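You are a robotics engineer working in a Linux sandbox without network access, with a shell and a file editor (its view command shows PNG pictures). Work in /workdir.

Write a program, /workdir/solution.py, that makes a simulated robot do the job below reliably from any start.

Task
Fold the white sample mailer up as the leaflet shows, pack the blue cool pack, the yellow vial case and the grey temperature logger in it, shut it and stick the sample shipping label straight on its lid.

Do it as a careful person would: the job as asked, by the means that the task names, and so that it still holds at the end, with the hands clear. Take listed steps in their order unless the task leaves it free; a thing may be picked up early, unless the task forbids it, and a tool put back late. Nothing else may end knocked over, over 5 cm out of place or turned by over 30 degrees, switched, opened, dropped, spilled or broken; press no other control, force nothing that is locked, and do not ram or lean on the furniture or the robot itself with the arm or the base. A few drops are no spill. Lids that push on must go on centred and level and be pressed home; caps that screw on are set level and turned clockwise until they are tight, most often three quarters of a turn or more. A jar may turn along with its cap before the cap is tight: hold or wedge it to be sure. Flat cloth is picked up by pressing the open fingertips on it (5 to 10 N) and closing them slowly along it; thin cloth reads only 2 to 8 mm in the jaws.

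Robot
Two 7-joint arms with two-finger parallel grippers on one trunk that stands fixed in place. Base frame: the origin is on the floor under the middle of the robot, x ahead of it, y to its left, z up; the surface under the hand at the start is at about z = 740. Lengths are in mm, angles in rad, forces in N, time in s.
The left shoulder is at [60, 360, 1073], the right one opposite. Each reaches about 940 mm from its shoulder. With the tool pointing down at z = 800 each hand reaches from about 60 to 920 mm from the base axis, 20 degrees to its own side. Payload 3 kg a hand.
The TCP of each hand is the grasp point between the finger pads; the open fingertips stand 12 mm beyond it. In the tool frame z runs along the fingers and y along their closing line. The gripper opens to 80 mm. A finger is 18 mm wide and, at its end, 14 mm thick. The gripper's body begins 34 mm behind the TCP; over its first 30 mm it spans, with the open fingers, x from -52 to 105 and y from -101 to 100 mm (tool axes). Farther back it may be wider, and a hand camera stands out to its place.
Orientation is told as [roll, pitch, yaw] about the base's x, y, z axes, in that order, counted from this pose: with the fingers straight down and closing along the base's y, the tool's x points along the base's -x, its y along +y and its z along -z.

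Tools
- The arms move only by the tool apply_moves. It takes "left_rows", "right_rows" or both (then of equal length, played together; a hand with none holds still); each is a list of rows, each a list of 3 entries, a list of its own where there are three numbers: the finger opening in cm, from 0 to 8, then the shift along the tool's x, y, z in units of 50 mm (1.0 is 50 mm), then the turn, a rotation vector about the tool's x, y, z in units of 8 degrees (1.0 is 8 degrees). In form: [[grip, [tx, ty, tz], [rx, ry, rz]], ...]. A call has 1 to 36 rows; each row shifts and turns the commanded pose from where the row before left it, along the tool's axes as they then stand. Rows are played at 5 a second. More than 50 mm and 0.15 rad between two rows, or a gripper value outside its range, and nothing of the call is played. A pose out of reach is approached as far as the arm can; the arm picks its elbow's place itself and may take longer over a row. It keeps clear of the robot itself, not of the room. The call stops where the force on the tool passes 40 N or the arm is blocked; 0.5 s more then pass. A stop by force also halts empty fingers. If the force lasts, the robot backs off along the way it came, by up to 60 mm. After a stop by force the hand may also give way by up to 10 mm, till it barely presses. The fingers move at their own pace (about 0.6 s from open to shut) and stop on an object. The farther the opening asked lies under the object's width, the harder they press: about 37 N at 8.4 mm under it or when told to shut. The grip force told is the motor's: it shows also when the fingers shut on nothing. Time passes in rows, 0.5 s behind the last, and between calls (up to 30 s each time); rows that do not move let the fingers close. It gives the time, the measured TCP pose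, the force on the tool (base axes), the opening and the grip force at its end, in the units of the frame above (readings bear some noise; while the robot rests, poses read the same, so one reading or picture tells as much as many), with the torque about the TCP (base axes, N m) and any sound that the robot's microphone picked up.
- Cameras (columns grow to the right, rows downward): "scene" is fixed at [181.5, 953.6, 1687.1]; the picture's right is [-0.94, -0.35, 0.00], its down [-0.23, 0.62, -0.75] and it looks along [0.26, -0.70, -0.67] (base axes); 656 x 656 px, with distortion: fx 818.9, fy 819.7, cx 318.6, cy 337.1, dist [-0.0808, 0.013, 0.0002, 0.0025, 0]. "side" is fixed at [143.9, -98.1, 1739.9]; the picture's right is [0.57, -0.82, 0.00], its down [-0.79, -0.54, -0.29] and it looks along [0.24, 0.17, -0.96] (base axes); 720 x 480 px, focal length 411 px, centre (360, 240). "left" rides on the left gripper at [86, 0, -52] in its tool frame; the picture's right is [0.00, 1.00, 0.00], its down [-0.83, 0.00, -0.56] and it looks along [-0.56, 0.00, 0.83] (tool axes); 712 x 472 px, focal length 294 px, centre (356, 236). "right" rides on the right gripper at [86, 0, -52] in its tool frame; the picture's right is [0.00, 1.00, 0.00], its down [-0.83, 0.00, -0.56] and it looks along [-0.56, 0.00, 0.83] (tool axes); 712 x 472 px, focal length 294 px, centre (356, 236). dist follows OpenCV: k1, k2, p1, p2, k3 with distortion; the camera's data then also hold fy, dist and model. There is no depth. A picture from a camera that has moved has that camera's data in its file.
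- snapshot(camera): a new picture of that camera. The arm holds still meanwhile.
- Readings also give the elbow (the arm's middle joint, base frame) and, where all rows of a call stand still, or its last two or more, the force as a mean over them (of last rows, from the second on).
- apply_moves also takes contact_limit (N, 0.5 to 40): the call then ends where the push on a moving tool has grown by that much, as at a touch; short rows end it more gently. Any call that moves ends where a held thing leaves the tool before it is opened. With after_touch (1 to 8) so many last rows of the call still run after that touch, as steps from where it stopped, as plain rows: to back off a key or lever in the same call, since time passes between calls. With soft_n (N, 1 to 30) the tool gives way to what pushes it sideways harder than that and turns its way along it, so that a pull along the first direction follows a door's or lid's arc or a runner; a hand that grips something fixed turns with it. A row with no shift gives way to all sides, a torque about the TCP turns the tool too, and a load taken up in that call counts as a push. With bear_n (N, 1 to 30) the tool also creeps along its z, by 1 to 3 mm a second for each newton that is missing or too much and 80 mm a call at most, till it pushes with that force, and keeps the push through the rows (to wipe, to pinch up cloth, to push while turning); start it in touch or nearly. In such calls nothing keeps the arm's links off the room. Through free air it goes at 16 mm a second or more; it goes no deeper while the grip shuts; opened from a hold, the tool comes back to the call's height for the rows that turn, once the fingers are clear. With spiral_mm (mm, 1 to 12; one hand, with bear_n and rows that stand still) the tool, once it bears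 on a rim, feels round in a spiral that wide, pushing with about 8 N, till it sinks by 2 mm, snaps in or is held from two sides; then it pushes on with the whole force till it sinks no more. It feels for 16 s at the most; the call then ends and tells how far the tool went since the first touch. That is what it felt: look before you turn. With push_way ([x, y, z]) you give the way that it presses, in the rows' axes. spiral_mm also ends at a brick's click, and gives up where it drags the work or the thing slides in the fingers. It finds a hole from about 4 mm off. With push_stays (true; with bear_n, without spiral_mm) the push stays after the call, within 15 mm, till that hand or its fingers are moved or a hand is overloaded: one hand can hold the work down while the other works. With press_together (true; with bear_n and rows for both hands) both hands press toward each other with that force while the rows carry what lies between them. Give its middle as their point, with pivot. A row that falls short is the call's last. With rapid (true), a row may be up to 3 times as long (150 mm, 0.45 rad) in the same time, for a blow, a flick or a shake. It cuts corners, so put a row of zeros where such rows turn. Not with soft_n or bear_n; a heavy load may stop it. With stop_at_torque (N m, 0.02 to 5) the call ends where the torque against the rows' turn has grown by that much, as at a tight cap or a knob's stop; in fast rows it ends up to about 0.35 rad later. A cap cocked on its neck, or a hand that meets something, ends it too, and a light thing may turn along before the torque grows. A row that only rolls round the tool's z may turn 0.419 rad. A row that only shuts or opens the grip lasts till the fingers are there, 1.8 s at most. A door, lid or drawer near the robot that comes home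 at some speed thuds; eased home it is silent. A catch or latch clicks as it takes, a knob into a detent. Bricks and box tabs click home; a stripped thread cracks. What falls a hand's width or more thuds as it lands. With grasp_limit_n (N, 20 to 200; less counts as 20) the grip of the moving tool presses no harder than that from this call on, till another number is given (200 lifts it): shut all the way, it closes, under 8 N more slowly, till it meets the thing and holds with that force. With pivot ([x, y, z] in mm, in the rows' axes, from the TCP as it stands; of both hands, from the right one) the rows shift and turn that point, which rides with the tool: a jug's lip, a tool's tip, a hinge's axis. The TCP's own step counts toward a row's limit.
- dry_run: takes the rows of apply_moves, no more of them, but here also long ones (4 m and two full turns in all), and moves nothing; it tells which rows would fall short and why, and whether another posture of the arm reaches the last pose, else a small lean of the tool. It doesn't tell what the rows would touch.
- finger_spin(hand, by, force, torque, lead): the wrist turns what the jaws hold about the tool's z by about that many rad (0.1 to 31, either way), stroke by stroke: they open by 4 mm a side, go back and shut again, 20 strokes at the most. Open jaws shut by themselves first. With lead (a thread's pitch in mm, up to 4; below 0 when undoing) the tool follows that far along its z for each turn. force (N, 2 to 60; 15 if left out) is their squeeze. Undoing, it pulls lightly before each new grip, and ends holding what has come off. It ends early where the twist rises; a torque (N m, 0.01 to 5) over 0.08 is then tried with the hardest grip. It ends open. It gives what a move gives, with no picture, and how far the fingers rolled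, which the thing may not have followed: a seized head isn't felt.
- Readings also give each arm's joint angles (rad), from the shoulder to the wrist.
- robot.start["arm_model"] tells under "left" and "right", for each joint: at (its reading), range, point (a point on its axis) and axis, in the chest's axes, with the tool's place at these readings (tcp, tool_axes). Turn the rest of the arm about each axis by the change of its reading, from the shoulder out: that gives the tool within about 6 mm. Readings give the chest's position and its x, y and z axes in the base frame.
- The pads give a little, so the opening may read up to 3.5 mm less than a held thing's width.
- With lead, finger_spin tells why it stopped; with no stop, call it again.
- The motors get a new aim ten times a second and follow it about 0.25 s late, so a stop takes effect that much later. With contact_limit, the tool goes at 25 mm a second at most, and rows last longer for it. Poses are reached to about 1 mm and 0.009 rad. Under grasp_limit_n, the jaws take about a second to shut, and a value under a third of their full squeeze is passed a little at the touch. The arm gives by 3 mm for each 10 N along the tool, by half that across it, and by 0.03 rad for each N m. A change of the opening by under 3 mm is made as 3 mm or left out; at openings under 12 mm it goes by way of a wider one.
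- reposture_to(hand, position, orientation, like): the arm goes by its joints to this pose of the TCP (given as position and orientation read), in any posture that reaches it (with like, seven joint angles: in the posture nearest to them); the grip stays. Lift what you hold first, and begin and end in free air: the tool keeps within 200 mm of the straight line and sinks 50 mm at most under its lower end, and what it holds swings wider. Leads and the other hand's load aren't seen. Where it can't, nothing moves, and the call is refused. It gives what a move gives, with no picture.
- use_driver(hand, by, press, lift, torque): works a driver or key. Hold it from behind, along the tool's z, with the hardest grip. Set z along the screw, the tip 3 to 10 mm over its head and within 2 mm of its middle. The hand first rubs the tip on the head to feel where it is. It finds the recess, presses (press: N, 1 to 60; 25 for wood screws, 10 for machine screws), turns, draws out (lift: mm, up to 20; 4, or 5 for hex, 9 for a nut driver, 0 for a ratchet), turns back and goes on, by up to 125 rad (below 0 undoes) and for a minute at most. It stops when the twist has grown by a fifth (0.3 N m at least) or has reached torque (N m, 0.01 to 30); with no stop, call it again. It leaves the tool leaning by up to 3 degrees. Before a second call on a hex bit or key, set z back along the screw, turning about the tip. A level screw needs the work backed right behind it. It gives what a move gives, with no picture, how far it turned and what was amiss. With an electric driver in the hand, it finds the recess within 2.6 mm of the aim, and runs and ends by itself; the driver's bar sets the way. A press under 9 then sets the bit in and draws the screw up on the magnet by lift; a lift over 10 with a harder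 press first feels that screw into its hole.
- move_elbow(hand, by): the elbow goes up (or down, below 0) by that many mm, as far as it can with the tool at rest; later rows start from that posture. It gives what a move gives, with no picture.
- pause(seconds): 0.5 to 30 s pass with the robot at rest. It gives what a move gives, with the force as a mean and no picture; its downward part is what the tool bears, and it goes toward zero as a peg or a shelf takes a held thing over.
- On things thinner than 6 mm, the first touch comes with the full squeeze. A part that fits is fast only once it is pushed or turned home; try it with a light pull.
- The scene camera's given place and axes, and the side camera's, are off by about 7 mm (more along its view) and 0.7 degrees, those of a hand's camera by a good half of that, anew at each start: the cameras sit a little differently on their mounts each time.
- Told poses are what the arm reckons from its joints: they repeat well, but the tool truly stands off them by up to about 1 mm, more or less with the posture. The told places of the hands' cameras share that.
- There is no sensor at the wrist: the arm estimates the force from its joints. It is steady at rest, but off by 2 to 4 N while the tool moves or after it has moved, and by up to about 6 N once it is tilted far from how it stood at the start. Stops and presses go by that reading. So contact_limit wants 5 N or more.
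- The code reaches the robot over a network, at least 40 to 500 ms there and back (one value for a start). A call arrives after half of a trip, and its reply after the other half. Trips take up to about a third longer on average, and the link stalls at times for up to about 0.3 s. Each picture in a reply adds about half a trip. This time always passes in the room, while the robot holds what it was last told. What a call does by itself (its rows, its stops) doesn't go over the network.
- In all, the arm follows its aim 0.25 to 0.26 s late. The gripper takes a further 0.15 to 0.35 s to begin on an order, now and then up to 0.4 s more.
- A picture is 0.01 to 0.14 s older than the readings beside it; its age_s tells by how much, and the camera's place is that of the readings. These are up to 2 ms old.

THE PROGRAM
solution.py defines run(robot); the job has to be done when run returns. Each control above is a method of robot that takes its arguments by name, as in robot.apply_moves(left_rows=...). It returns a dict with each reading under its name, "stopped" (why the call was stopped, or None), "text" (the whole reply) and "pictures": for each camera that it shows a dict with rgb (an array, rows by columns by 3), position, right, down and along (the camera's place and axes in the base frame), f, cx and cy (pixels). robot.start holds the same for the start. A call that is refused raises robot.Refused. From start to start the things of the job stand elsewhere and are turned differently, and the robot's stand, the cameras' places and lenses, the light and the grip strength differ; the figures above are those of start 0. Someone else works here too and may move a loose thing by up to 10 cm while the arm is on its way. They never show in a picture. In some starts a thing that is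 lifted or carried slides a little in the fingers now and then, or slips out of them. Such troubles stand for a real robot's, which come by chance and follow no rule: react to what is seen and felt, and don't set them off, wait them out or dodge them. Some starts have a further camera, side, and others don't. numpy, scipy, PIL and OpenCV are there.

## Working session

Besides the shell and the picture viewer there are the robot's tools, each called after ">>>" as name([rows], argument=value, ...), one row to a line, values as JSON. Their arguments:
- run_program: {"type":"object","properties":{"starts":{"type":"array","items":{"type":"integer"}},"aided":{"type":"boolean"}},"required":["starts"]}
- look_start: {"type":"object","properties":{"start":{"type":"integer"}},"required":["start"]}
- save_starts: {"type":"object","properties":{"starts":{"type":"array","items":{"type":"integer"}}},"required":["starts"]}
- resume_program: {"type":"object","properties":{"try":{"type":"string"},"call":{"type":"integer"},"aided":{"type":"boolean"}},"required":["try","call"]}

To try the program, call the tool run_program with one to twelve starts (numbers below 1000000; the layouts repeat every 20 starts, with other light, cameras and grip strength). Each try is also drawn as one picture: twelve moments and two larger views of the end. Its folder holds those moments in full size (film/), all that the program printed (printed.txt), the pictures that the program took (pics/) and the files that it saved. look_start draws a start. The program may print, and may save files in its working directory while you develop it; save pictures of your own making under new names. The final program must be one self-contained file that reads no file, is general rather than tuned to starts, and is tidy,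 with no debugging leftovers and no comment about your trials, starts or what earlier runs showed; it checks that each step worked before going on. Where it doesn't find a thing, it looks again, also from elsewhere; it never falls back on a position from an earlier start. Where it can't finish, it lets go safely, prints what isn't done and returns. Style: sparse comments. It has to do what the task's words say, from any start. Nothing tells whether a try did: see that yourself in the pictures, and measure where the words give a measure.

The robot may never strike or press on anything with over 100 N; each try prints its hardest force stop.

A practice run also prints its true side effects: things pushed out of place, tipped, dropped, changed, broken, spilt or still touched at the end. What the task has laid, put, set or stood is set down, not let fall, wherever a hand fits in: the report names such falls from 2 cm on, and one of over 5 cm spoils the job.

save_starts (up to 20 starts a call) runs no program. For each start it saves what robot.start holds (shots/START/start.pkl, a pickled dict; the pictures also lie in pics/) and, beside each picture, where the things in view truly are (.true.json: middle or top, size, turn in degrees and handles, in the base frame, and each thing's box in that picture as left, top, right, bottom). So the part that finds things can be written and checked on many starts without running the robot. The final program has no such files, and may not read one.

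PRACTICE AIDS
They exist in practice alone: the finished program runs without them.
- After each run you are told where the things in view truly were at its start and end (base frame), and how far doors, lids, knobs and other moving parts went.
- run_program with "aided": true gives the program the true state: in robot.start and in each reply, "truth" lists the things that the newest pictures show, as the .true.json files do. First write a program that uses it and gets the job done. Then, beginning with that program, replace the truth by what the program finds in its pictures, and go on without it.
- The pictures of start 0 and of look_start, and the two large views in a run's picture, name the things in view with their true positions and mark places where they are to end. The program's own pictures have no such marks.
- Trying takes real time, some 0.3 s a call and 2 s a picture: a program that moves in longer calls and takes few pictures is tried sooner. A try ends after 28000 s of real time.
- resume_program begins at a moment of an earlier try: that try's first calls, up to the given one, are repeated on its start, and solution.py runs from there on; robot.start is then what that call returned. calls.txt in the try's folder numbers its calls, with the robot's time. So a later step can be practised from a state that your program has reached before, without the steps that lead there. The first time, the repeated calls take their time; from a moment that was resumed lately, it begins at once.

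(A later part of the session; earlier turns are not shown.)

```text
truly, parts that move: white sample mailer right front ear turns from 90 (shut) to 0 (open) degrees: -0 at the start, -0 to 146.1 on the way, 89.5 at the end; white sample mailer left lid wing turns from 90 (shut) to 0 (open) degrees: 0 at the start, 0 to 172 on the way, 100.3 at the end; white sample mailer right outer wall turns from 90 (shut) to 0 (open) degrees: -0 at the start, -0 to 90.4 on the way, 89.5 at the end; white sample mailer right wall top turns from 90 (shut) to 0 (open) degrees: 0 at the start, -0.2 to 99.3 on the way, 89.1 at the end; white sample mailer front wall turns from 90 (shut) to 0 (open) degrees: 0 at the start, 0 to 128 on the way, 89.4 at the end; white sample mailer right inner wall turns from 90 (shut) to 0 (open) degrees: 0 at the start, 0 to 107.7 on the way, 90.2 at the end; white sample mailer left back ear turns from 90 (shut) to 0 (open) degrees: 0 at the start, -1.9 to 146.2 on the way, 89.5 at the end; white sample mailer lid turns from 90 (shut) to 0 (open) degrees: -0 at the start, -1.8 to 91.5 on the way, 91.5 at the end
DONE

start 153: the program ran to its end; ended at 1248 s after 534 calls; force stops 0; side effects: none; picture: runs/104_start153/film.png
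truly, at the start (base frame, mm): white sample mailer middle [505.0, -28.0, 741.0], turned -120.0 degrees; blue cool pack middle [530.0, 316.0, 748.0], turned 46.0 degrees; white sample mailer inside top [508.0, -30.0, 743.0], turned -120.0 degrees; yellow vial case middle [452.0, 208.0, 749.0], turned -48.0 degrees; grey temperature logger middle [471.0, -446.0, 748.0], turned -97.0 degrees; sample shipping label middle [635.0, -350.0, 815.0], turned -67.0 degrees; label feeder middle [674.0, -333.0, 777.0], turned -67.0 degrees; white sample mailer right lid wing middle [601.0, -203.0, 741.0], turned to 0.0 degrees (shut 90.0, open 0.0); white sample mailer right back ear middle [521.0, -170.0, 741.0], turned to 0.0 degrees (shut 90.0, open 0.0); white sample mailer left inner wall middle [598.0, 134.0, 741.0], turned to 0.0 degrees (shut 90.0, open 0.0); white sample mailer lid middle [652.0, -112.0, 741.0], turned to -0.0 degrees (shut 90.0, open 0.0); white sample mailer right inner wall middle [412.0, -190.0, 741.0], turned to 0.0 degrees (shut 90.0, open 0.0); white sample mailer right wall top middle [428.0, -163.0, 741.0], turned to 0.0 degrees (shut 90.0, open 0.0); white sample mailer right outer wall middle [444.0, -135.0, 741.0], turned to -0.0 degrees (shut 90.0, open 0.0); white sample mailer tuck flap middle [722.0, -152.0, 741.0], turned to -0.0 degrees (shut 90.0, open 0.0); white sample mailer left wall top middle [582.0, 106.0, 741.0], turned to 0.0 degrees (shut 90.0, open 0.0)
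truly, at the end (base frame, mm): white sample mailer middle [531.0, 58.0, 741.0], turned -88.0 degrees; blue cool pack middle [533.0, 103.0, 751.0], turned 0.0 degrees; white sample mailer inside top [535.0, 58.0, 743.0], turned -88.0 degrees; yellow vial case middle [532.0, 11.0, 752.0], turned 2.0 degrees; grey temperature logger middle [531.0, 55.0, 751.0], turned -178.0 degrees; sample shipping label middle [530.0, 37.0, 799.0], turned -88.0 degrees; white sample mailer left wall top middle [529.0, 148.0, 800.0], turned to 89.2 degrees (shut 90.0, open 0.0); white sample mailer right wall top middle [534.0, -32.0, 800.0], turned to 88.5 degrees (shut 90.0, open 0.0); white sample mailer left lid wing middle [530.0, 136.0, 776.0], turned to 100.5 degrees (shut 90.0, open 0.0); white sample mailer left outer wall middle [529.0, 152.0, 771.0], turned to 89.5 degrees (shut 90.0, open 0.0); white sample mailer right lid wing middle [534.0, -22.0, 776.0], turned to 93.5 degrees (shut 90.0, open 0.0); white sample mailer left front ear middle [497.0, 147.0, 769.0], turned to 89.5 degrees (shut 90.0, open 0.0); white sample mailer left inner wall middle [529.0, 145.0, 771.0], turned to 90.1 degrees (shut 90.0, open 0.0); white sample mailer right outer wall middle [534.0, -35.0, 771.0], turned to 89.5 degrees (shut 90.0, open 0.0); white sample mailer right front ear middle [502.0, -33.0, 769.0], turned to 89.5 degrees (shut 90.0, open 0.0); white sample mailer right inner wall middle [534.0, -28.0, 771.0], turned to 90.8 degrees (shut 90.0, open 0.0)
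truly, parts that move: white sample mailer right lid wing turns from 90 (shut) to 0 (open) degrees: 0 at the start, 0 to 158.2 on the way, 93.5 at the end; white sample mailer right back ear turns from 90 (shut) to 0 (open) degrees: 0 at the start, -2 to 134.9 on the way, 89.5 at the end; white sample mailer left inner wall turns from 90 (shut) to 0 (open) degrees: 0 at the start, 0 to 109.9 on the way, 90.1 at the end; white sample mailer lid turns from 90 (shut) to 0 (open) degrees: -0 at the start, -1.5 to 91.5 on the way, 91.5 at the end; white sample mailer right inner wall turns from 90 (shut) to 0 (open) degrees: 0 at the start, 0 to 106.6 on the way, 90.8 at the end; white sample mailer right wall top turns from 90 (shut) to 0 (open) degrees: 0 at the start, -0.2 to 99.2 on the way, 88.5 at the end; white sample mailer right outer wall turns from 90 (shut) to 0 (open) degrees: -0 at the start, -0 to 90.4 on the way, 89.5 at the end; white sample mailer tuck flap turns from 90 (shut) to 0 (open) degrees: -0 at the start, -0 to 114 on the way, 88 at the end
DONE

start 158: the program ran to its end; ended at 878 s after 394 calls; force stops 2, the hardest at 40 N; side effects: none; picture: runs/104_start158/film.png
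truly, at the start (base frame, mm): white sample mailer middle [536.0, 30.0, 741.0], turned -65.0 degrees; blue cool pack middle [498.0, 329.0, 748.0], turned -137.0 degrees; white sample mailer inside top [540.0, 32.0, 743.0], turned -65.0 degrees; yellow vial case middle [685.0, 307.0, 749.0], turned 175.0 degrees; grey temperature logger middle [555.0, -250.0, 748.0], turned -26.0 degrees; sample shipping label middle [671.0, -290.0, 815.0], turned -65.0 degrees; white sample mailer right front ear middle [508.0, -109.0, 741.0], turned to -0.0 degrees (shut 90.0, open 0.0); white sample mailer right inner wall middle [615.0, -139.0, 741.0], turned to 0.0 degrees (shut 90.0, open 0.0); white sample mailer right wall top middle [602.0, -110.0, 741.0], turned to 0.0 degrees (shut 90.0, open 0.0); white sample mailer left lid wing middle [646.0, 196.0, 741.0], turned to 0.0 degrees (shut 90.0, open 0.0); white sample mailer right outer wall middle [588.0, -80.0, 741.0], turned to -0.0 degrees (shut 90.0, open 0.0); white sample mailer left back ear middle [563.0, 170.0, 741.0], turned to 0.0 degrees (shut 90.0, open 0.0); label feeder middle [710.0, -272.0, 777.0], turned -65.0 degrees; white sample mailer front wall middle [459.0, -6.0, 741.0], turned to 0.0 degrees (shut 90.0, open 0.0); white sample mailer left inner wall middle [457.0, 199.0, 741.0], turned to 0.0 degrees (shut 90.0, open 0.0); white sample mailer left wall top middle [470.0, 171.0, 741.0], turned to 0.0 degrees (shut 90.0, open 0.0)
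truly, at the end (base frame, mm): white sample mailer middle [557.0, 110.0, 741.0], turned -89.0 degrees; blue cool pack middle [465.0, 418.0, 748.0], turned -136.0 degrees; white sample mailer inside top [561.0, 110.0, 743.0], turned -89.0 degrees; yellow vial case middle [748.0, 341.0, 749.0], turned 175.0 degrees; grey temperature logger middle [555.0, -250.0, 748.0], turned -26.0 degrees; sample shipping label middle [671.0, -290.0, 815.0], turned -65.0 degrees; white sample mailer right lid wing middle [645.0, 8.0, 851.0], turned to -1.3 degrees (shut 90.0, open 0.0); white sample mailer left lid wing middle [639.0, 214.0, 852.0], turned to 10.2 degrees (shut 90.0, open 0.0); white sample mailer right inner wall middle [558.0, -34.0, 790.0], turned to 86.6 degrees (shut 90.0, open 0.0); white sample mailer right front ear middle [511.0, 19.0, 777.0], turned to 86.8 degrees (shut 90.0, open 0.0); white sample mailer left front ear middle [508.0, 208.0, 777.0], turned to 71.2 degrees (shut 90.0, open 0.0); white sample mailer tuck flap middle [668.0, 111.0, 927.0], turned to -0.0 degrees (shut 90.0, open 0.0); white sample mailer right back ear middle [596.0, 19.0, 774.0], turned to 85.1 degrees (shut 90.0, open 0.0); white sample mailer right wall top middle [558.0, -41.0, 762.0], turned to 5.9 degrees (shut 90.0, open 0.0); white sample mailer left back ear middle [596.0, 210.0, 774.0], turned to 68.5 degrees (shut 90.0, open 0.0); white sample mailer lid middle [643.0, 111.0, 850.0], turned to -4.1 degrees (shut 90.0, open 0.0)
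truly, parts that move: white sample mailer right front ear turns from 90 (shut) to 0 (open) degrees: -0 at the start, -0 to 147.1 on the way, 86.8 at the end; white sample mailer right inner wall turns from 90 (shut) to 0 (open) degrees: 0 at the start, 0 to 145.3 on the way, 86.6 at the end; white sample mailer right wall top turns from 90 (shut) to 0 (open) degrees: 0 at the start, -17 to 99.2 on the way, 5.9 at the end; white sample mailer left lid wing turns from 90 (shut) to 0 (open) degrees: 0 at the start, 0 to 13.3 on the way, 10.2 at the end; white sample mailer right outer wall turns from 90 (shut) to 0 (open) degrees: -0 at the start, -0 to 90.3 on the way, 18.7 at the end; white sample mailer left back ear turns from 90 (shut) to 0 (open) degrees: 0 at the start, -1.7 to 144.4 on the way, 68.5 at the end; white sample mailer front wall turns from 90 (shut) to 0 (open) degrees: 0 at the start, 0 to 130.5 on the way, 63.9 at the end; white sample mailer left inner wall turns from 90 (shut) to 0 (open) degrees: 0 at the start, 0 to 1.2 on the way, 1.2 at the end
GIVEUP locking the right wall locking the right wall failed 4 times

start 149: the program ran to its end; ended at 777 s after 366 calls; force stops 4, the hardest at 40 N; side effects: none; picture: runs/104_start149/film.png
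truly, at the start (base frame, mm): white sample mailer middle [518.0, -63.0, 741.0], turned -114.0 degrees; blue cool pack middle [581.0, 329.0, 748.0], turned -156.0 degrees; white sample mailer inside top [522.0, -65.0, 743.0], turned -114.0 degrees; yellow vial case middle [709.0, 121.0, 749.0], turned 87.0 degrees; grey temperature logger middle [471.0, -332.0, 748.0], turned -167.0 degrees; sample shipping label middle [644.0, -321.0, 815.0], turned -123.0 degrees; white sample mailer right inner wall middle [443.0, -234.0, 741.0], turned to 0.0 degrees (shut 90.0, open 0.0); white sample mailer right wall top middle [456.0, -205.0, 741.0], turned to 0.0 degrees (shut 90.0, open 0.0); white sample mailer left inner wall middle [593.0, 108.0, 741.0], turned to 0.0 degrees (shut 90.0, open 0.0); white sample mailer right back ear middle [549.0, -202.0, 741.0], turned to 0.0 degrees (shut 90.0, open 0.0); label feeder middle [680.0, -344.0, 777.0], turned -123.0 degrees; white sample mailer right outer wall middle [469.0, -176.0, 741.0], turned to -0.0 degrees (shut 90.0, open 0.0); white sample mailer left wall top middle [580.0, 79.0, 741.0], turned to 0.0 degrees (shut 90.0, open 0.0); white sample mailer right lid wing middle [633.0, -226.0, 741.0], turned to 0.0 degrees (shut 90.0, open 0.0); white sample mailer left outer wall middle [567.0, 49.0, 741.0], turned to -0.0 degrees (shut 90.0, open 0.0); white sample mailer left back ear middle [641.0, 8.0, 741.0], turned to 0.0 degrees (shut 90.0, open 0.0)
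truly, at the end (base frame, mm): white sample mailer middle [527.0, 54.0, 741.0], turned -92.0 degrees; blue cool pack middle [586.0, 361.0, 748.0], turned -156.0 degrees; white sample mailer inside top [531.0, 54.0, 743.0], turned -92.0 degrees; yellow vial case middle [706.0, 301.0, 749.0], turned 87.0 degrees; grey temperature logger middle [471.0, -332.0, 748.0], turned -167.0 degrees; sample shipping label middle [644.0, -321.0, 815.0], turned -123.0 degrees; white sample mailer right lid wing middle [602.0, -52.0, 853.0], turned to 0.1 degrees (shut 90.0, open 0.0); white sample mailer left lid wing middle [608.0, 155.0, 853.0], turned to 0.4 degrees (shut 90.0, open 0.0); white sample mailer right front ear middle [476.0, -39.0, 778.0], turned to 80.9 degrees (shut 90.0, open 0.0); white sample mailer tuck flap middle [620.0, 51.0, 931.0], turned to -0.0 degrees (shut 90.0, open 0.0); white sample mailer left front ear middle [481.0, 149.0, 778.0], turned to 81.1 degrees (shut 90.0, open 0.0); white sample mailer right back ear middle [562.0, -41.0, 774.0], turned to 80.8 degrees (shut 90.0, open 0.0); white sample mailer left back ear middle [567.0, 145.0, 774.0], turned to 82.9 degrees (shut 90.0, open 0.0); white sample mailer lid middle [605.0, 51.0, 852.0], turned to 1.2 degrees (shut 90.0, open 0.0); white sample mailer right inner wall middle [521.0, -131.0, 760.0], turned to 3.8 degrees (shut 90.0, open 0.0); white sample mailer right wall top middle [522.0, -100.0, 751.0], turned to 2.1 degrees (shut 90.0, open 0.0)
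truly, parts that move: white sample mailer right inner wall turns from 90 (shut) to 0 (open) degrees: 0 at the start, 0 to 10.5 on the way, 3.8 at the end; white sample mailer right wall top turns from 90 (shut) to 0 (open) degrees: 0 at the start, -0.2 to 10.3 on the way, 2.1 at the end; white sample mailer left inner wall turns from 90 (shut) to 0 (open) degrees: 0 at the start, 0 to 1.1 on the way, 0.9 at the end; white sample mailer right back ear turns from 90 (shut) to 0 (open) degrees: 0 at the start, -1.4 to 144 on the way, 80.8 at the end; white sample mailer right outer wall turns from 90 (shut) to 0 (open) degrees: -0 at the start, -0 to 61.6 on the way, 9.2 at the end; white sample mailer left wall top turns from 90 (shut) to 0 (open) degrees: 0 at the start, 0 to 1.3 on the way, 0.9 at the end; white sample mailer right lid wing turns from 90 (shut) to 0 (open) degrees: 0 at the start, -0.9 to 0.7 on the way, 0.1 at the end; white sample mailer left outer wall turns from 90 (shut) to 0 (open) degrees: -0 at the start, -0 to 3.6 on the way, 0.5 at the end
GIVEUP locking the right wall locking the right wall failed 4 times

start 141: the program ran to its end; ended at 1160 s after 503 calls; force stops 0; side effects: none; picture: runs/104_start141/film.png
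truly, at the start (base frame, mm): white sample mailer middle [587.0, -76.0, 741.0], turned -67.0 degrees; blue cool pack middle [766.0, 316.0, 748.0], turned -46.0 degrees; white sample mailer inside top [591.0, -74.0, 743.0], turned -67.0 degrees; yellow vial case middle [710.0, 187.0, 749.0], turned -67.0 degrees; grey temperature logger middle [625.0, -384.0, 748.0], turned 77.0 degrees; sample shipping label middle [793.0, -368.0, 815.0], turned -89.0 degrees; white sample mailer left inner wall middle [515.0, 96.0, 741.0], turned to 0.0 degrees (shut 90.0, open 0.0); white sample mailer left wall top middle [527.0, 67.0, 741.0], turned to 0.0 degrees (shut 90.0, open 0.0); white sample mailer left outer wall middle [540.0, 37.0, 741.0], turned to -0.0 degrees (shut 90.0, open 0.0); white sample mailer left back ear middle [621.0, 63.0, 741.0], turned to 0.0 degrees (shut 90.0, open 0.0); white sample mailer left front ear middle [465.0, -2.0, 741.0], turned to -0.0 degrees (shut 90.0, open 0.0); white sample mailer right inner wall middle [659.0, -248.0, 741.0], turned to 0.0 degrees (shut 90.0, open 0.0); white sample mailer right front ear middle [554.0, -214.0, 741.0], turned to -0.0 degrees (shut 90.0, open 0.0); white sample mailer left lid wing middle [705.0, 85.0, 741.0], turned to 0.0 degrees (shut 90.0, open 0.0); white sample mailer right wall top middle [647.0, -219.0, 741.0], turned to 0.0 degrees (shut 90.0, open 0.0); white sample mailer right outer wall middle [634.0, -189.0, 741.0], turned to -0.0 degrees (shut 90.0, open 0.0)
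truly, at the end (base frame, mm): white sample mailer middle [547.0, -20.0, 741.0], turned -90.0 degrees; blue cool pack middle [549.0, 25.0, 751.0], turned -1.0 degrees; white sample mailer inside top [551.0, -20.0, 743.0], turned -90.0 degrees; yellow vial case middle [544.0, -66.0, 752.0], turned 0.0 degrees; grey temperature logger middle [545.0, -19.0, 751.0], turned 0.0 degrees; sample shipping label middle [543.0, -38.0, 799.0], turned -90.0 degrees; white sample mailer left wall top middle [547.0, 70.0, 800.0], turned to 90.2 degrees (shut 90.0, open 0.0); white sample mailer right wall top middle [546.0, -110.0, 800.0], turned to 90.0 degrees (shut 90.0, open 0.0); white sample mailer left lid wing middle [548.0, 58.0, 776.0], turned to 100.2 degrees (shut 90.0, open 0.0); white sample mailer left outer wall middle [547.0, 73.0, 771.0], turned to 89.5 degrees (shut 90.0, open 0.0); white sample mailer right lid wing middle [547.0, -101.0, 776.0], turned to 92.8 degrees (shut 90.0, open 0.0); white sample mailer left front ear middle [515.0, 70.0, 769.0], turned to 89.5 degrees (shut 90.0, open 0.0); white sample mailer left inner wall middle [547.0, 66.0, 771.0], turned to 89.1 degrees (shut 90.0, open 0.0); white sample mailer right outer wall middle [546.0, -114.0, 771.0], turned to 89.5 degrees (shut 90.0, open 0.0); white sample mailer right front ear middle [514.0, -110.0, 769.0], turned to 89.5 degrees (shut 90.0, open 0.0); white sample mailer right inner wall middle [546.0, -107.0, 771.0], turned to 89.3 degrees (shut 90.0, open 0.0)
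truly, parts that move: white sample mailer left inner wall turns from 90 (shut) to 0 (open) degrees: 0 at the start, 0 to 108.7 on the way, 89.1 at the end; white sample mailer left wall top turns from 90 (shut) to 0 (open) degrees: 0 at the start, 0 to 99 on the way, 90.2 at the end; white sample mailer left outer wall turns from 90 (shut) to 0 (open) degrees: -0 at the start, -0 to 90.4 on the way, 89.5 at the end; white sample mailer left back ear turns from 90 (shut) to 0 (open) degrees: 0 at the start, -1.4 to 145.8 on the way, 89.5 at the end; white sample mailer left front ear turns from 90 (shut) to 0 (open) degrees: -0 at the start, -0.6 to 146.7 on the way, 89.5 at the end; white sample mailer right inner wall turns from 90 (shut) to 0 (open) degrees: 0 at the start, 0 to 109.8 on the way, 89.3 at the end; white sample mailer right front ear turns from 90 (shut) to 0 (open) degrees: -0 at the start, -0 to 144.2 on the way, 89.5 at the end; white sample mailer left lid wing turns from 90 (shut) to 0 (open) degrees: 0 at the start, 0 to 172 on the way, 100.2 at the end
DONE
```

```bash
cd /workdir; cat rs.sh; cat src/fold.py
```

```text
cd /workdir; for r in "$@"; do ./lg.sh $r "roll_side|!|^ =" "row rwt riw low lwt liw" | sed -E 's/ \| box.* t[0-9]+//; s/; the commanded.*//; s/ l\[[^]]*\] F\[[^]]*\] g[0-9]+//; s/ roll_side//' | cut -c1-150 | sed -n '4,19p'; echo; done


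FRONT_RAISED, TRUNK, PINCHED = 35, 144, 1.2
EAR_REST = {'back': 74, 'front': 80}


def hold_down(cell, hand, place, R, grip, newtons):
    cell.go({hand: [foot((*place, z), R, grip) for z in (70, 9)]}, 120)
    cell.go({hand: foot((*place, 1), R, grip)}, 10)
    cell.holder = hand
    cell.press(hand, newtons)


def wall_top(hand, out, z, grip, skew=0):
    """Fingers lying from the side over the top of that side's wall or ears."""
    return at((SIDE[hand] * (EAR_U + out), 0, z), sided(hand, 180 + skew, 80, skew), grip, x=-9)


class Pinch:
    """One hand's hold on the front wall."""

    def __init__(self, cell, hand, u=58, lean=27, newtons=25):
        self.cell, self.hand, self.rest = cell, hand, cell.box['front']
        cell.holder = hand
        self.grasp = vec(SIDE[hand] * u, -HINGE_V, 48), sided(hand, 0, lean, 0), 0
        around = self.pose(self.rest, 40)
        cell.fly(hand, moved(around, 0, -10, 90), around)
        cell.glance(hand)
        cell.go({hand: [raised(around, 35), around]}, 100)
        cell.go({hand: self.pose(self.rest)}, wait=3, grasp_limit_n=newtons)
        if cell.opening(hand) < PINCHED:
            raise Trouble('the fingers missed the front wall')

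    def pose(self, wall, grip=0):
        return gripping(turned(self.grasp, vec(0, -HINGE_V, CARD), X, 90 - wall), grip)

    def bring(self, path, *pace):
        self.cell.bring(self.hand, path, PINCHED, *pace)

    def steady(self):
        self.cell.go({self.hand: [self.grasp, raised(self.grasp, -4)]}, 10, 15)

    def release(self):
        around = self.pose(self.rest, 30)
        self.cell.go({self.hand: self.pose(self.rest)}, 20, 15)
        self.cell.go({self.hand: around}, wait=3)
        self.cell.go({self.hand: [raised(around, 32), moved(around, 0, -10, 100)]})
        self.cell.holder = None


def aside(hand, heading=0):
    return at((SIDE[hand] * 280, -20, 210), sided(hand, heading), 80)


def fold_front(cell):
    """Scoops up the front wall, which hangs over the bench's edge, with the fingers as flat as the trunk allows."""
    def under(v, z):
        return at((44, v, z), tool(90, 15, -90), 0, x=9)

    def pushing(a):
        rim = vec(44, -HINGE_V - 57 * cos(a) - CARD * sin(a), CARD + 57 * sin(a) - CARD * cos(a))
        lean = min(np.interp(a, (75, 139), (42, 46)), np.degrees(np.arcsin(min(1, (cell.origin[0] + rim[1] - TRUNK) / 222))))
        slope, depth = max(a, 90 - lean), np.interp(a, (90, 139), (22, 14))
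        return at(rim + depth * vec(0, cos(slope), -sin(slope)), tool(90, lean, -90), 0, x=9)

    cell.go({'right': at((120, -50, 170), tool(90), 0), 'left': at((-170, 30, 170), tool(90), 0)})
    cell.glance('left')
    cell.go({'right': [at((60, -110, 70), tool(90), 0), under(-121, 30)]}, 100)
    if cell.box['front'] < FRONT_RAISED:
        cell.go({'right': [under(-121, 10), under(-116, -14), under(-112, -27), raised(pushing(0), -8)]}, 100)
        hold_down(cell, 'left', (0, -24), tool(90, 24, 90), 0, 17)
        cell.go({'right': [pushing(a) for a in (*span(0, 66, 11), 45, 25)]}, 25)
        cell.ease('left')
    else:
        cell.go({'right': moved(pushing(25), 0, -12, 0)}, 100)
    hold_down(cell, 'left', (0, 10), tool(90, 22, 90), 0, 18)
    cell.go({'right': [pushing(a) for a in span(25, 139, 12)]}, 25)
    cell.dwell(9)
    cell.go({'right': [pushing(a) for a in (115, 95, 65)]}, 60)
    cell.ease('left')
    cell.go({'left': [moved(cell.pose('left'), 0, 20, 50), at((-150, 30, 170), tool(90), 0)]})
    cell.go({'right': moved(pushing(65), 20, -5, 55)}, 100)


def hold_flat(cell):
    """Holds the right side panel down, which also rocks a tilted mailer back onto its base."""
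    cell.go({'right': foot((168, 0, 130), tool(0, 24, 0), 76)})
    hold_down(cell, 'right', (168, 0), tool(0, 24, 0), 76, 17)


def lift_back(cell):
    """Breaks the back crease by lifting the base while the back wall is held flat."""
    R, place = tool(90, 23, 108), (-100, 97)
    cell.go({'left': [at((-170, 60, 170), tool(90), 0), foot((*place, 70), R, 0)]})
    pinch = Pinch(cell, 'right', 66)
    hold_down(cell, 'left', place, R, 0, 16)

    def swung(*angles):
        return [moved(pinch.pose(pinch.rest + 0.7 * a), 0, 113 * (1 - cos(a)), 113 * sin(a)) for a in angles]

    try:
        pinch.bring(swung(10, 20, 30, 40, 50, 60, 70, 78, 86), 50)
        cell.dwell(9)
        pinch.bring(swung(72, 60, 46), 50)
        held = cell.pose('left')
        cell.go({'left': [raised(held, 27), moved(held, -60, 10, 87), moved(held, -190, -20, 157)]}, 100)
        cell.holder = 'right'
        pinch.bring(swung(34, 22, 10, 0), 50)
    except Trouble:
        cell.retreat()
        cell.travel({h: aside(h) for h in HANDS}, 220)
        hold_flat(cell)
        raise
    pinch.release()


def fold_back(cell):
    lean, u, start = 72, 101, cell.box['back'] - 5

    def pushing(a, out=0):
        r = np.interp(a, (35, 90), (132, 118))
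        point = vec(-u - out, HINGE_V + r * cos(a), CARD + r * sin(a))
        return against(point, vec(0, sin(a), -cos(a)), tool(0, lean, 180), overlap=(131 - u) / sin(lean))

    cell.go({'left': at((-260, 60, 220), tool(-90), 0), 'right': foot((168, 0, 130), tool(0, 24, 0), 76)})
    cell.glance('right')
    hold_flat(cell)
    cell.go({'left': [raised(pushing(start, 50), 110), pushing(start, 35), pushing(start)]}, 150)
    cell.go({'left': [pushing(a) for a in span(start, 142, 14)[1:]]}, 50)
    cell.dwell(9)
    cell.go({'left': [pushing(a) for a in (120, 100, 80)] + [pushing(80, 50)]}, 80)
    cell.go({'left': at((-250, 20, 200), tool(-90), 40)})
    cell.ease('right')


def carry(cell, goal):
    """Draws the mailer over the bench by its front wall."""
    cell.go({'left': aside('left')})
    pinch = Pinch(cell, 'right', 23, 5) if len(cell.packed) == len(ITEMS) else Pinch(cell, 'right')
    cell.go({'right': raised(pinch.pose(pinch.rest), 2)}, 10)
    cell.frame(*goal)
    cell.box.update(zip(PLACE, goal))
    pinch.bring([raised(pinch.pose(pinch.rest), 2)], 60, 15)
    pinch.release()


def fold_ears(cell, hand):
    s = SIDE[hand]

    def back(a):
        turn, grip = np.clip(a, 0, 90), np.interp(a, (-15, 15), (56, 80))
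        R = sided(hand, -turn, np.interp(a, (35, 90), (25, 12)), -turn + np.interp(a, (60, 105), (0, 40)))
        point = vec(s * EAR_U, HINGE_V + 4, np.interp(a, (40, 90), (16, 28))) + np.interp(a, (40, 90), (44, 38)) * vec(s * cos(a), -sin(a), 0)
        return against(point, vec(s * sin(a), cos(a), 0), R, grip, finger=-vec(s * sin(turn), cos(turn), 0))

    def front(a):
        point = vec(s * (EAR_U + 37 * cos(a)), 37 * sin(a) - HINGE_V, 28)
        return against(point, vec(s * sin(a), -cos(a), 0), sided(hand, 0, 15, 0), 80, finger=Y)

    cell.go({hand: aside(hand)})
    pinch = Pinch(cell, OTHER[hand])
    pinch.steady()
    if cell.box[hand + ' back ear'] <= EAR_REST['back']:
        cell.go({hand: [moved(back(-15), s * 40, 0, 110), moved(back(-15), s * 35, 0, 0), back(-15)]}, 120)
        cell.stroke({hand: [back(a) for a in range(0, 151, 15)]}, 40)
        cell.dwell(9)
        cell.go({hand: [back(a) for a in (130, 110, 90)] + [raised(back(80), 10), moved(back(80), s * 5, -30, 60)]}, 60)
    if cell.box[hand + ' front ear'] <= EAR_REST['front']:
        cell.go({hand: [raised(front(-15), 70), front(-15)]}, 120)
        cell.stroke({hand: [front(a) for a in (*range(0, 136, 15), 145)]}, 40)
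        cell.dwell(9)
        cell.go({hand: [front(a) for a in (125, 105, 85, 65)] + [raised(front(65), 110)]}, 80)
    cell.go({hand: aside(hand)})
    pinch.release()


def crease_side(cell, hand):
    """Breaks a side's crease by tipping the mailer over it, so that a finger gets under that wall."""
    s, holder = SIDE[hand], OTHER[hand]
    cell.go({hand: at((s * 380, -20, 260), tool(-90), 80)})
    pinch = Pinch(cell, holder, newtons=36)

    def tipped(*angles):
        shifts = np.interp(angles, (0, 4, 16, 63), (0, 3, 56, 50))
        return [turned(pinch.grasp, vec(s * HINGE_U, 0, CARD), s * Y, a, (-s * shift, 0, min(a, 2))) for a, shift in zip(angles, shifts)]

    pinch.bring(tipped(0, 4, 16, 28, 40, 52, 63), 60, 25)
    cell.dwell(4)
    pinch.bring(tipped(45, 30, 16, 4, 0), 60, 25)
    pinch.release()


def hold_ears(cell, hand):
    """Presses one side's ears level and draws them together, which stands the front and back walls upright."""
    def pressing(z, gap):
        return moved(wall_top(hand, -9, z, gap, -6), 0, off * np.clip((gap - 44) / 36, 0, 1), 0)

    off = 33 * (cos(cell.box['back']) - cos(cell.box['front']))
    cell.go({hand: [wall_top(hand, 90, 150, 80), wall_top(hand, 15, 80, 80, -6)]})
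    cell.sync(hand)
    cell.go({hand: [pressing(70, 80), pressing(56, 80)]}, 20)
    cell.go({hand: [pressing(z, gap) for z, gap in zip(span(55, 50, 0.6), span(76, 44, 3.6))]}, 6)
    if cell.local(cell.measured(hand)[0])[2] > 65.3:
        cell.go({hand: pressing(50, 38)}, wait=3)
    cell.bear(hand, 14)


def roll_side(cell, hand):
    """Raises a side wall, rolls it over the ears and squeezes it till its tabs click into the base."""
    s, holder, R = SIDE[hand], OTHER[hand], tool(-90)

    def raising(a, out=0, grip=14):
        """The fingers start nearly shut, to stay clear of what lies around, and lean so that the edge slides up them."""
        lean = np.interp(a, (17, 24, 55, 90), (18, 25, 25, 0))
        u, z = HINGE_U + 123 * cos(a) + 8.5 * cos(lean) - 12 * sin(lean) + out, 123 * sin(a) - 8.5 * sin(lean) - 12 * cos(lean)
        return at((s * u, -8, z), sided(hand, -90, lean, 0), grip, y=-(grip / 2 + 7) * np.sign(R[0, 1]) * s)

    def rolling(a):
        root = vec(s * (HINGE_U - 6.9 * sin(a / 2)), -8, 59.5 + 6.9 * cos(a / 2))
        return against(root + 40 * vec(-s * sin(a), 0, cos(a)), vec(s * cos(a), 0, sin(a)), R, 80, finger=-s * X)

    def astride(gap, z, grip=None):
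        return vec(s * (96.5 - gap / 2), -8, z), R, gap if grip is None else grip

    cell.go({hand: aside(hand, -90)})
    pinch = Pinch(cell, holder) if holder in cell.locked else None
    pinch.steady() if pinch else hold_ears(cell, holder)
    first = min(cell.box[hand + ' wall'], 50) - 2
    cell.go({hand: moved(raising(first, 12), s * 20, 0, 90)}, wait=2)
    cell.sync(hand)
    cell.go({hand: raising(first, 12)})
    cell.go({hand: [raising(a) for a in span(first, 90, 8)]}, 50)
    cell.go({hand: [raising(90, 2, grip) for grip in span(14, 80, 7)]}, 20)
    cell.go({hand: [rolling(a) for a in (*range(0, 136, 15), 145)]}, 40)
    (u, _, z), before = cell.pose(hand)[0], cell.clicks
    cell.go({hand: [(vec(u + s * (gap / 2 - 40), -8, z), R, gap) for gap in span(80, 136.5 - s * u, 5)]}, 12)
    for k in range(3):
        for *squeeze, newtons in ((36, 30, 36, 200), (26, 25, 26, 200), (10, 25, 0, 200), (10, 20, 0, 200), (10, 17, 0, 20), (10, 14, 0, 20))[k > 0:]:
            cell.attempt({hand: astride(*squeeze)}, 8, wait=4, grasp_limit_n=newtons)
        if cell.clicks > before:
            cell.locked.add(hand)
            break
    cell.go({hand: astride(10, 32, 30)}, 15, wait=3)
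    cell.attempt({hand: astride(10, 19, 30)}, 10, wait=2)
    cell.go({hand: [astride(10, 99, 30), aside(hand, -90)]})
    if pinch:
        pinch.release()
    else:
        cell.ease(holder)
        cell.go({holder: wall_top(holder, 90, 150, 44)})
```

```bash
cd /workdir; cat lg.sh; cat sum.sh; diff old/src_095/fold.py src/fold.py; diff old/src_095/job.py src/job.py
```

```text
# usage: lg.sh run keep-regex [angles to keep]
f=$(ls -d /workdir/runs/$1* | head -1)/log.txt
python3 - "$f" "$2" "$3" <<'PY'
import sys,re
keep=sys.argv[3].split()
for l in open(sys.argv[1]):
    l=re.sub(r' +',' ',l.rstrip()).replace('[ ','[').replace(' ]',']')
    m=re.match(r' ?(?:\[|! )(\d+)',l); n=int(m[1]) if m else globals().get('n',0)
    sel=sys.argv[2]
    if re.fullmatch(r'\d+-\d+',sel):
        a,b=map(int,sel.split('-'))
        if not a<=n<=b: continue
    elif not re.search(sel,l): continue
    if keep: l=re.sub(r' ([a-z]+)=-?\d+',lambda m:m[0] if m[1] in keep else '',l)
    if 'E' not in keep: l=re.sub(r' e\[[^\]]*\]','',l)
    l=re.sub(r'(\d)\.0?(?=[ \]])',r'\1',l)
    print(l[:200])
PY
# usage: sum.sh RUN : one short digest per start
cd /workdir; for d in runs/$1*; do echo "== $d"; python3 - $d/log.txt "$2" <<'PY'
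import sys,re
out='';J={}
for l in open(sys.argv[1]):
    l=re.sub(r' +',' ',l.rstrip()).replace('[ ','[').replace(' ]',']')
    if l.startswith('['):
        for m in re.finditer(r'J(\w\d):(-?[\d.]+)',l):
            if float(m[2])<0.04: J.setdefault(re.search(r' (\w+):\d+\]',l)[1][:8]+'.'+m[1],1)
        continue
    if l.startswith('STEP'): out+=f" |{l.split()[1]}:"
    elif l.startswith(' ='): out+=' '+','.join(re.findall(r'[a-z]=(-?\d+)',l))+(' w'+l[3:7] if float(l[3:7])<0.68 else '')+''.join(' '+x for x in re.findall(r'\w+:-?\d+/-?\d+',l) if x[:2] not in('rt','ri','lt','li'))
    elif l.startswith(' #'): out+='\n'+l[:170]+'\n' if sys.argv[2] else ''
    elif l.startswith('SURVEY'): out+=re.sub(r'(\.\d)\d+',r'\1',l[:l.index('mount')])
    elif l.startswith((" ink"," fly")) or "heard: click" in l or (" ! " in l and "held thing" in l): pass
    else: out+='\n  '+l.replace(' (the readings are from after the stop); the commanded pose is now the measured one','').replace('the force on the tool passed its limit','force')[:130]+'\n'
print(re.sub(r'\n+','\n',out).rstrip(), *J)
PY
done
3c3,4
< FRONT_RAISED, EAR_REST, TRUNK, PINCHED = 35, 68, 144, 1.2
---
> FRONT_RAISED, TRUNK, PINCHED = 35, 144, 1.2
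> EAR_REST = {'back': 74, 'front': 80}
162c163
<     if cell.box[hand + ' back ear'] < EAR_REST:
---
>     if cell.box[hand + ' back ear'] <= EAR_REST['back']:
167c168
<     if cell.box[hand + ' front ear'] < EAR_REST:
---
>     if cell.box[hand + ' front ear'] <= EAR_REST['front']:
211,214c212,216
<     def raising(a, out=0):
<         lean = np.interp(a, (21, 42, 55, 90), (3, 25, 25, 0))
<         u, z = HINGE_U + 121 * cos(a) + 8.5 * cos(lean) - 12 * sin(lean) + out, 121 * sin(a) - 8.5 * sin(lean) - 12 * cos(lean)
<         return at((s * u, -8, z), sided(hand, -90, lean, 0), 80, y=-47 * np.sign(R[0, 1]) * s)
---
>     def raising(a, out=0, grip=14):
>         """The fingers start nearly shut, to stay clear of what lies around, and lean so that the edge slides up them."""
>         lean = np.interp(a, (17, 24, 55, 90), (18, 25, 25, 0))
>         u, z = HINGE_U + 123 * cos(a) + 8.5 * cos(lean) - 12 * sin(lean) + out, 123 * sin(a) - 8.5 * sin(lean) - 12 * cos(lean)
>         return at((s * u, -8, z), sided(hand, -90, lean, 0), grip, y=-(grip / 2 + 7) * np.sign(R[0, 1]) * s)
217,220c219,220
<         """On the way the finger nears the root, where its push bends the upper crease rather than the inner one."""
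<         top, r = (np.interp(a, (0, 60, 105, 135, 145), k) for k in ((0, 30, 95, 95, 72), (40, 40, 17, 15, 40)))
<         root = vec(s * (HINGE_U - 6.9 * sin(top)), -8, 59.5 + 6.9 * cos(top))
<         return against(root + r * vec(-s * sin(a), 0, cos(a)), vec(s * cos(a), 0, sin(a)), R, 80, finger=-s * X)
---
>         root = vec(s * (HINGE_U - 6.9 * sin(a / 2)), -8, 59.5 + 6.9 * cos(a / 2))
>         return against(root + 40 * vec(-s * sin(a), 0, cos(a)), vec(s * cos(a), 0, sin(a)), R, 80, finger=-s * X)
229c229
<     cell.go({hand: moved(raising(first, 12), s * 20, 0, 90)})
---
>     cell.go({hand: moved(raising(first, 12), s * 20, 0, 90)}, wait=2)
232c232,233
<     cell.go({hand: [raising(a) for a in span(first, 90, 12)]}, 50)
---
>     cell.go({hand: [raising(a) for a in span(first, 90, 8)]}, 50)
>     cell.go({hand: [raising(90, 2, grip) for grip in span(14, 80, 7)]}, 20)
237,238c238,239
<         for squeeze in ((36, 30), (24, 32), (10, 34, 0), (10, 27, 0), (10, 21, 0), (10, 21, 18), (10, 16, 18))[2 * (k > 0):]:
<             cell.attempt({hand: astride(*squeeze)}, 8, wait=4, grasp_limit_n=200)
---
>         for *squeeze, newtons in ((36, 30, 36, 200), (26, 25, 26, 200), (10, 25, 0, 200), (10, 20, 0, 200), (10, 17, 0, 20), (10, 14, 0, 20))[k > 0:]:
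>             cell.attempt({hand: astride(*squeeze)}, 8, wait=4, grasp_limit_n=newtons)
242c243,244
<     cell.go({hand: astride(10, 34, 30)}, 15, wait=3)
---
>     cell.go({hand: astride(10, 32, 30)}, 15, wait=3)
>     cell.attempt({hand: astride(10, 19, 30)}, 10, wait=2)
30a31,34
>     def ears(hand):
>         rests = {f'{hand} {end} ear': angle for end, angle in EAR_REST.items()}
>         return Step(f'folding the {hand} ears', partial(fold_ears, hand=hand), past(**rests), (at_home,), {'front': 77, 'back': 73, **dict.fromkeys(rests, 86)})
> 
41,44c45
<     for hand in HANDS:
<         ears = f'{hand} back ear', f'{hand} front ear'
<         yield Step(f'folding the {hand} ears', partial(fold_ears, hand=hand), past(**dict.fromkeys(ears, EAR_REST)), (at_home,),
<                    {'front': 77, 'back': 73, **dict.fromkeys(ears, 86)})
---
>     yield from map(ears, HANDS)
47c48,49
<         yield Step(f'creasing the {wall}', partial(crease_side, hand=hand), past(**{wall: 19}), (at_home,), {wall: 26})
---
>         yield Step(f'creasing the {wall}', partial(crease_side, hand=hand), past(**{wall: 19}), (ears(hand), at_home),
>                    {wall: 28, f'{hand} back ear': 84, f'{hand} front ear': 86})
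```

```bash
cd /workdir; for s in 146 149 159 152 158; do bash sum.sh 104_start$s | sed 's/; the commanded pose.*//' | cut -c1-260; done
```

```text
== runs/104_start146
 |-1:SURVEY 401.8 [579.4 -152. -80.] start [494.9 0. -90.] home [494.9 5. -90.]  |0: |1:   78 |2: 78,32 |3: 78,2 |4: 77,72,86,85 |5: 78,72,87,87 |6: 28,86,87 |7:
   ! 234 stopped in row 3 (right hand): force at 40 N
 79,77,11,-1,-1
   ! 263 stopped in row 3 (right hand): force at 40 N
  locking the right wall: stopped in row 3 (right hand): force at 40 N
 70,74,12,-2,-2
   ! 292 stopped in row 3 (right hand): force at 40 N
  locking the right wall: stopped in row 3 (right hand): force at 40 N
 67,76,10,2,-3
   ! 321 stopped in row 3 (right hand): force at 40 N
  locking the right wall: stopped in row 3 (right hand): force at 40 N
 63,76,11,1,-4
  GIVEUP locking the right wall locking the right wall failed 4 times fly.r1
== runs/104_start149
 |-1:SURVEY 401.8 [518.2 -63.8 246.5] start [494.8 0. -90.] home [529.8 50. -90.]  |0: |1: 
   ! 53 stopped in row 16 (right hand): force at 40 N
   fit reach 14 worth 0.29 [482.8 8.2 264.9]
   fit reach 154 worth 0.86 [499.8 -0.2 252.8]
   76 |2: 77,33 |3: 79,2 |4:
   ! 157 right hand OOR: row 4 (row 4: joint 6, 7 at its end (1 is at the shoulder); short by 9.0 mm and 0.0 rad)
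  77,73,87,86 |5: 76,73,86,88 |6: 28,85,87 |7: 77,78,11,-1,3
   ! 281 stopped in row 3 (right hand): force at 40 N
  locking the right wall: stopped in row 3 (right hand): force at 40 N
 67,76,11,-1,3
   ! 310 stopped in row 3 (right hand): force at 40 N
  locking the right wall: stopped in row 3 (right hand): force at 40 N
 64,78,11,-1,3
   ! 339 stopped in row 3 (right hand): force at 40 N
  locking the right wall: stopped in row 3 (right hand): force at 40 N
 61,78,12,-1,4
  GIVEUP locking the right wall locking the right wall failed 4 times fly.r1 fly.r6
== runs/104_start159
 |-1:SURVEY 350.6 [459.4 -78.9 246.9] start [443.7 0. -90.] home [493.7 5. -90.]  |0: |1:   77 |2: 77,38 |3: 78,1 |4:  77,72,87,89 |5: 77,73,86,87 |6: 30,85,86 |7: 77,77,11,-1,-0
   ! 272 stopped in row 3 (right hand): force at 40 N
  locking the right wall: stopped in row 3 (right hand): force at 40 N
 71,77,11,-0,-0
   ! 302 stopped in row 3 (right hand): force at 40 N
  locking the right wall: stopped in row 3 (right hand): force at 40 N
 69,76,11,-1,-1
   ! 332 stopped in row 3 (right hand): force at 40 N
  locking the right wall: stopped in row 3 (right hand): force at 40 N
 66,77,11,-1,-1
  GIVEUP locking the right wall locking the right wall failed 4 times fly.r6
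== runs/104_start152
 |-1:SURVEY 251.7 [388.5 -9.3 -87.2] start [344.7 65. -90.] home [479.7 185. -90.]  |0: |1:   77 |2: 77,33 |3: 78,2 |4:
   ! 147 right hand OOR: row 4 (row 4: joint 5, 6, 7 at its end (1 is at the shoulder); short by 13.0 mm and 0.0 rad)
  75,73,88,87 |5: 75,73,87,87 |6: 31,86,87 |7: 77,78,78,0,90 lfe:87/74 lbe:88/77 rw:78/51
   fit reach 14 worth 0.62 [480.8 180.4 -84.8]
   fit reach 154 worth 0.61 [481.4 180.6 -84.5]
 76,78,41,47,19 lfe:87/69 rfe:87/78 76,78,4,48,20 lfe:87/69 lbe:88/71  lfe:87/69 lbe:88/71
   ! 379 stopped in row 3 (right hand): force at 40 N
  locking the right wall: stopped in row 3 (right hand): force at 40 N
   ! 381 stopped in row 2 (right hand): force at 56 N
 65,75,5,47,19 lfe:87/72 lbe:88/72
  GIVEUP locking the right wall locking the right wall failed 4 times carry.l4 fly.r6
== runs/104_start158
 |-1:SURVEY 401.0 [536. 31.3 -64.9] start [494.1 50. -90.] home [559.1 115. -90.]  |0: |1:   77 |2: 77,36 |3: 78,1 |4:  77,73,86,86 |5: 77,73,86,88 |6: 32,85,87 |7: 78,77,78,1,45 lfe:86/77 rw:78/51
   fit reach 14 worth 0.54 [553.7 99.9 -81.8]
   fit reach 154 worth 0.68 [554.1 91.2 -79.3]
 77,69,42,3,48 w0.64 lfe:86/76 lbe:85/67 lw:1/10 rfe:87/74  lfe:86/76 lbe:85/67 lw:1/10 rfe:87/74
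   ! 343 stopped in row 3 (right hand): force at 40 N
 77,76,12,2,102 w0.66 lfe:86/71 lbe:85/70 lw:1/10
   ! 368 stopped in row 3 (right hand): force at 40 N
  locking the right wall: stopped in row 3 (right hand): force at 40 N
 64,75,13,1,101 w0.67 lfe:86/71 lbe:85/68 lw:1/10
  GIVEUP locking the right wall locking the right wall failed 4 times
```

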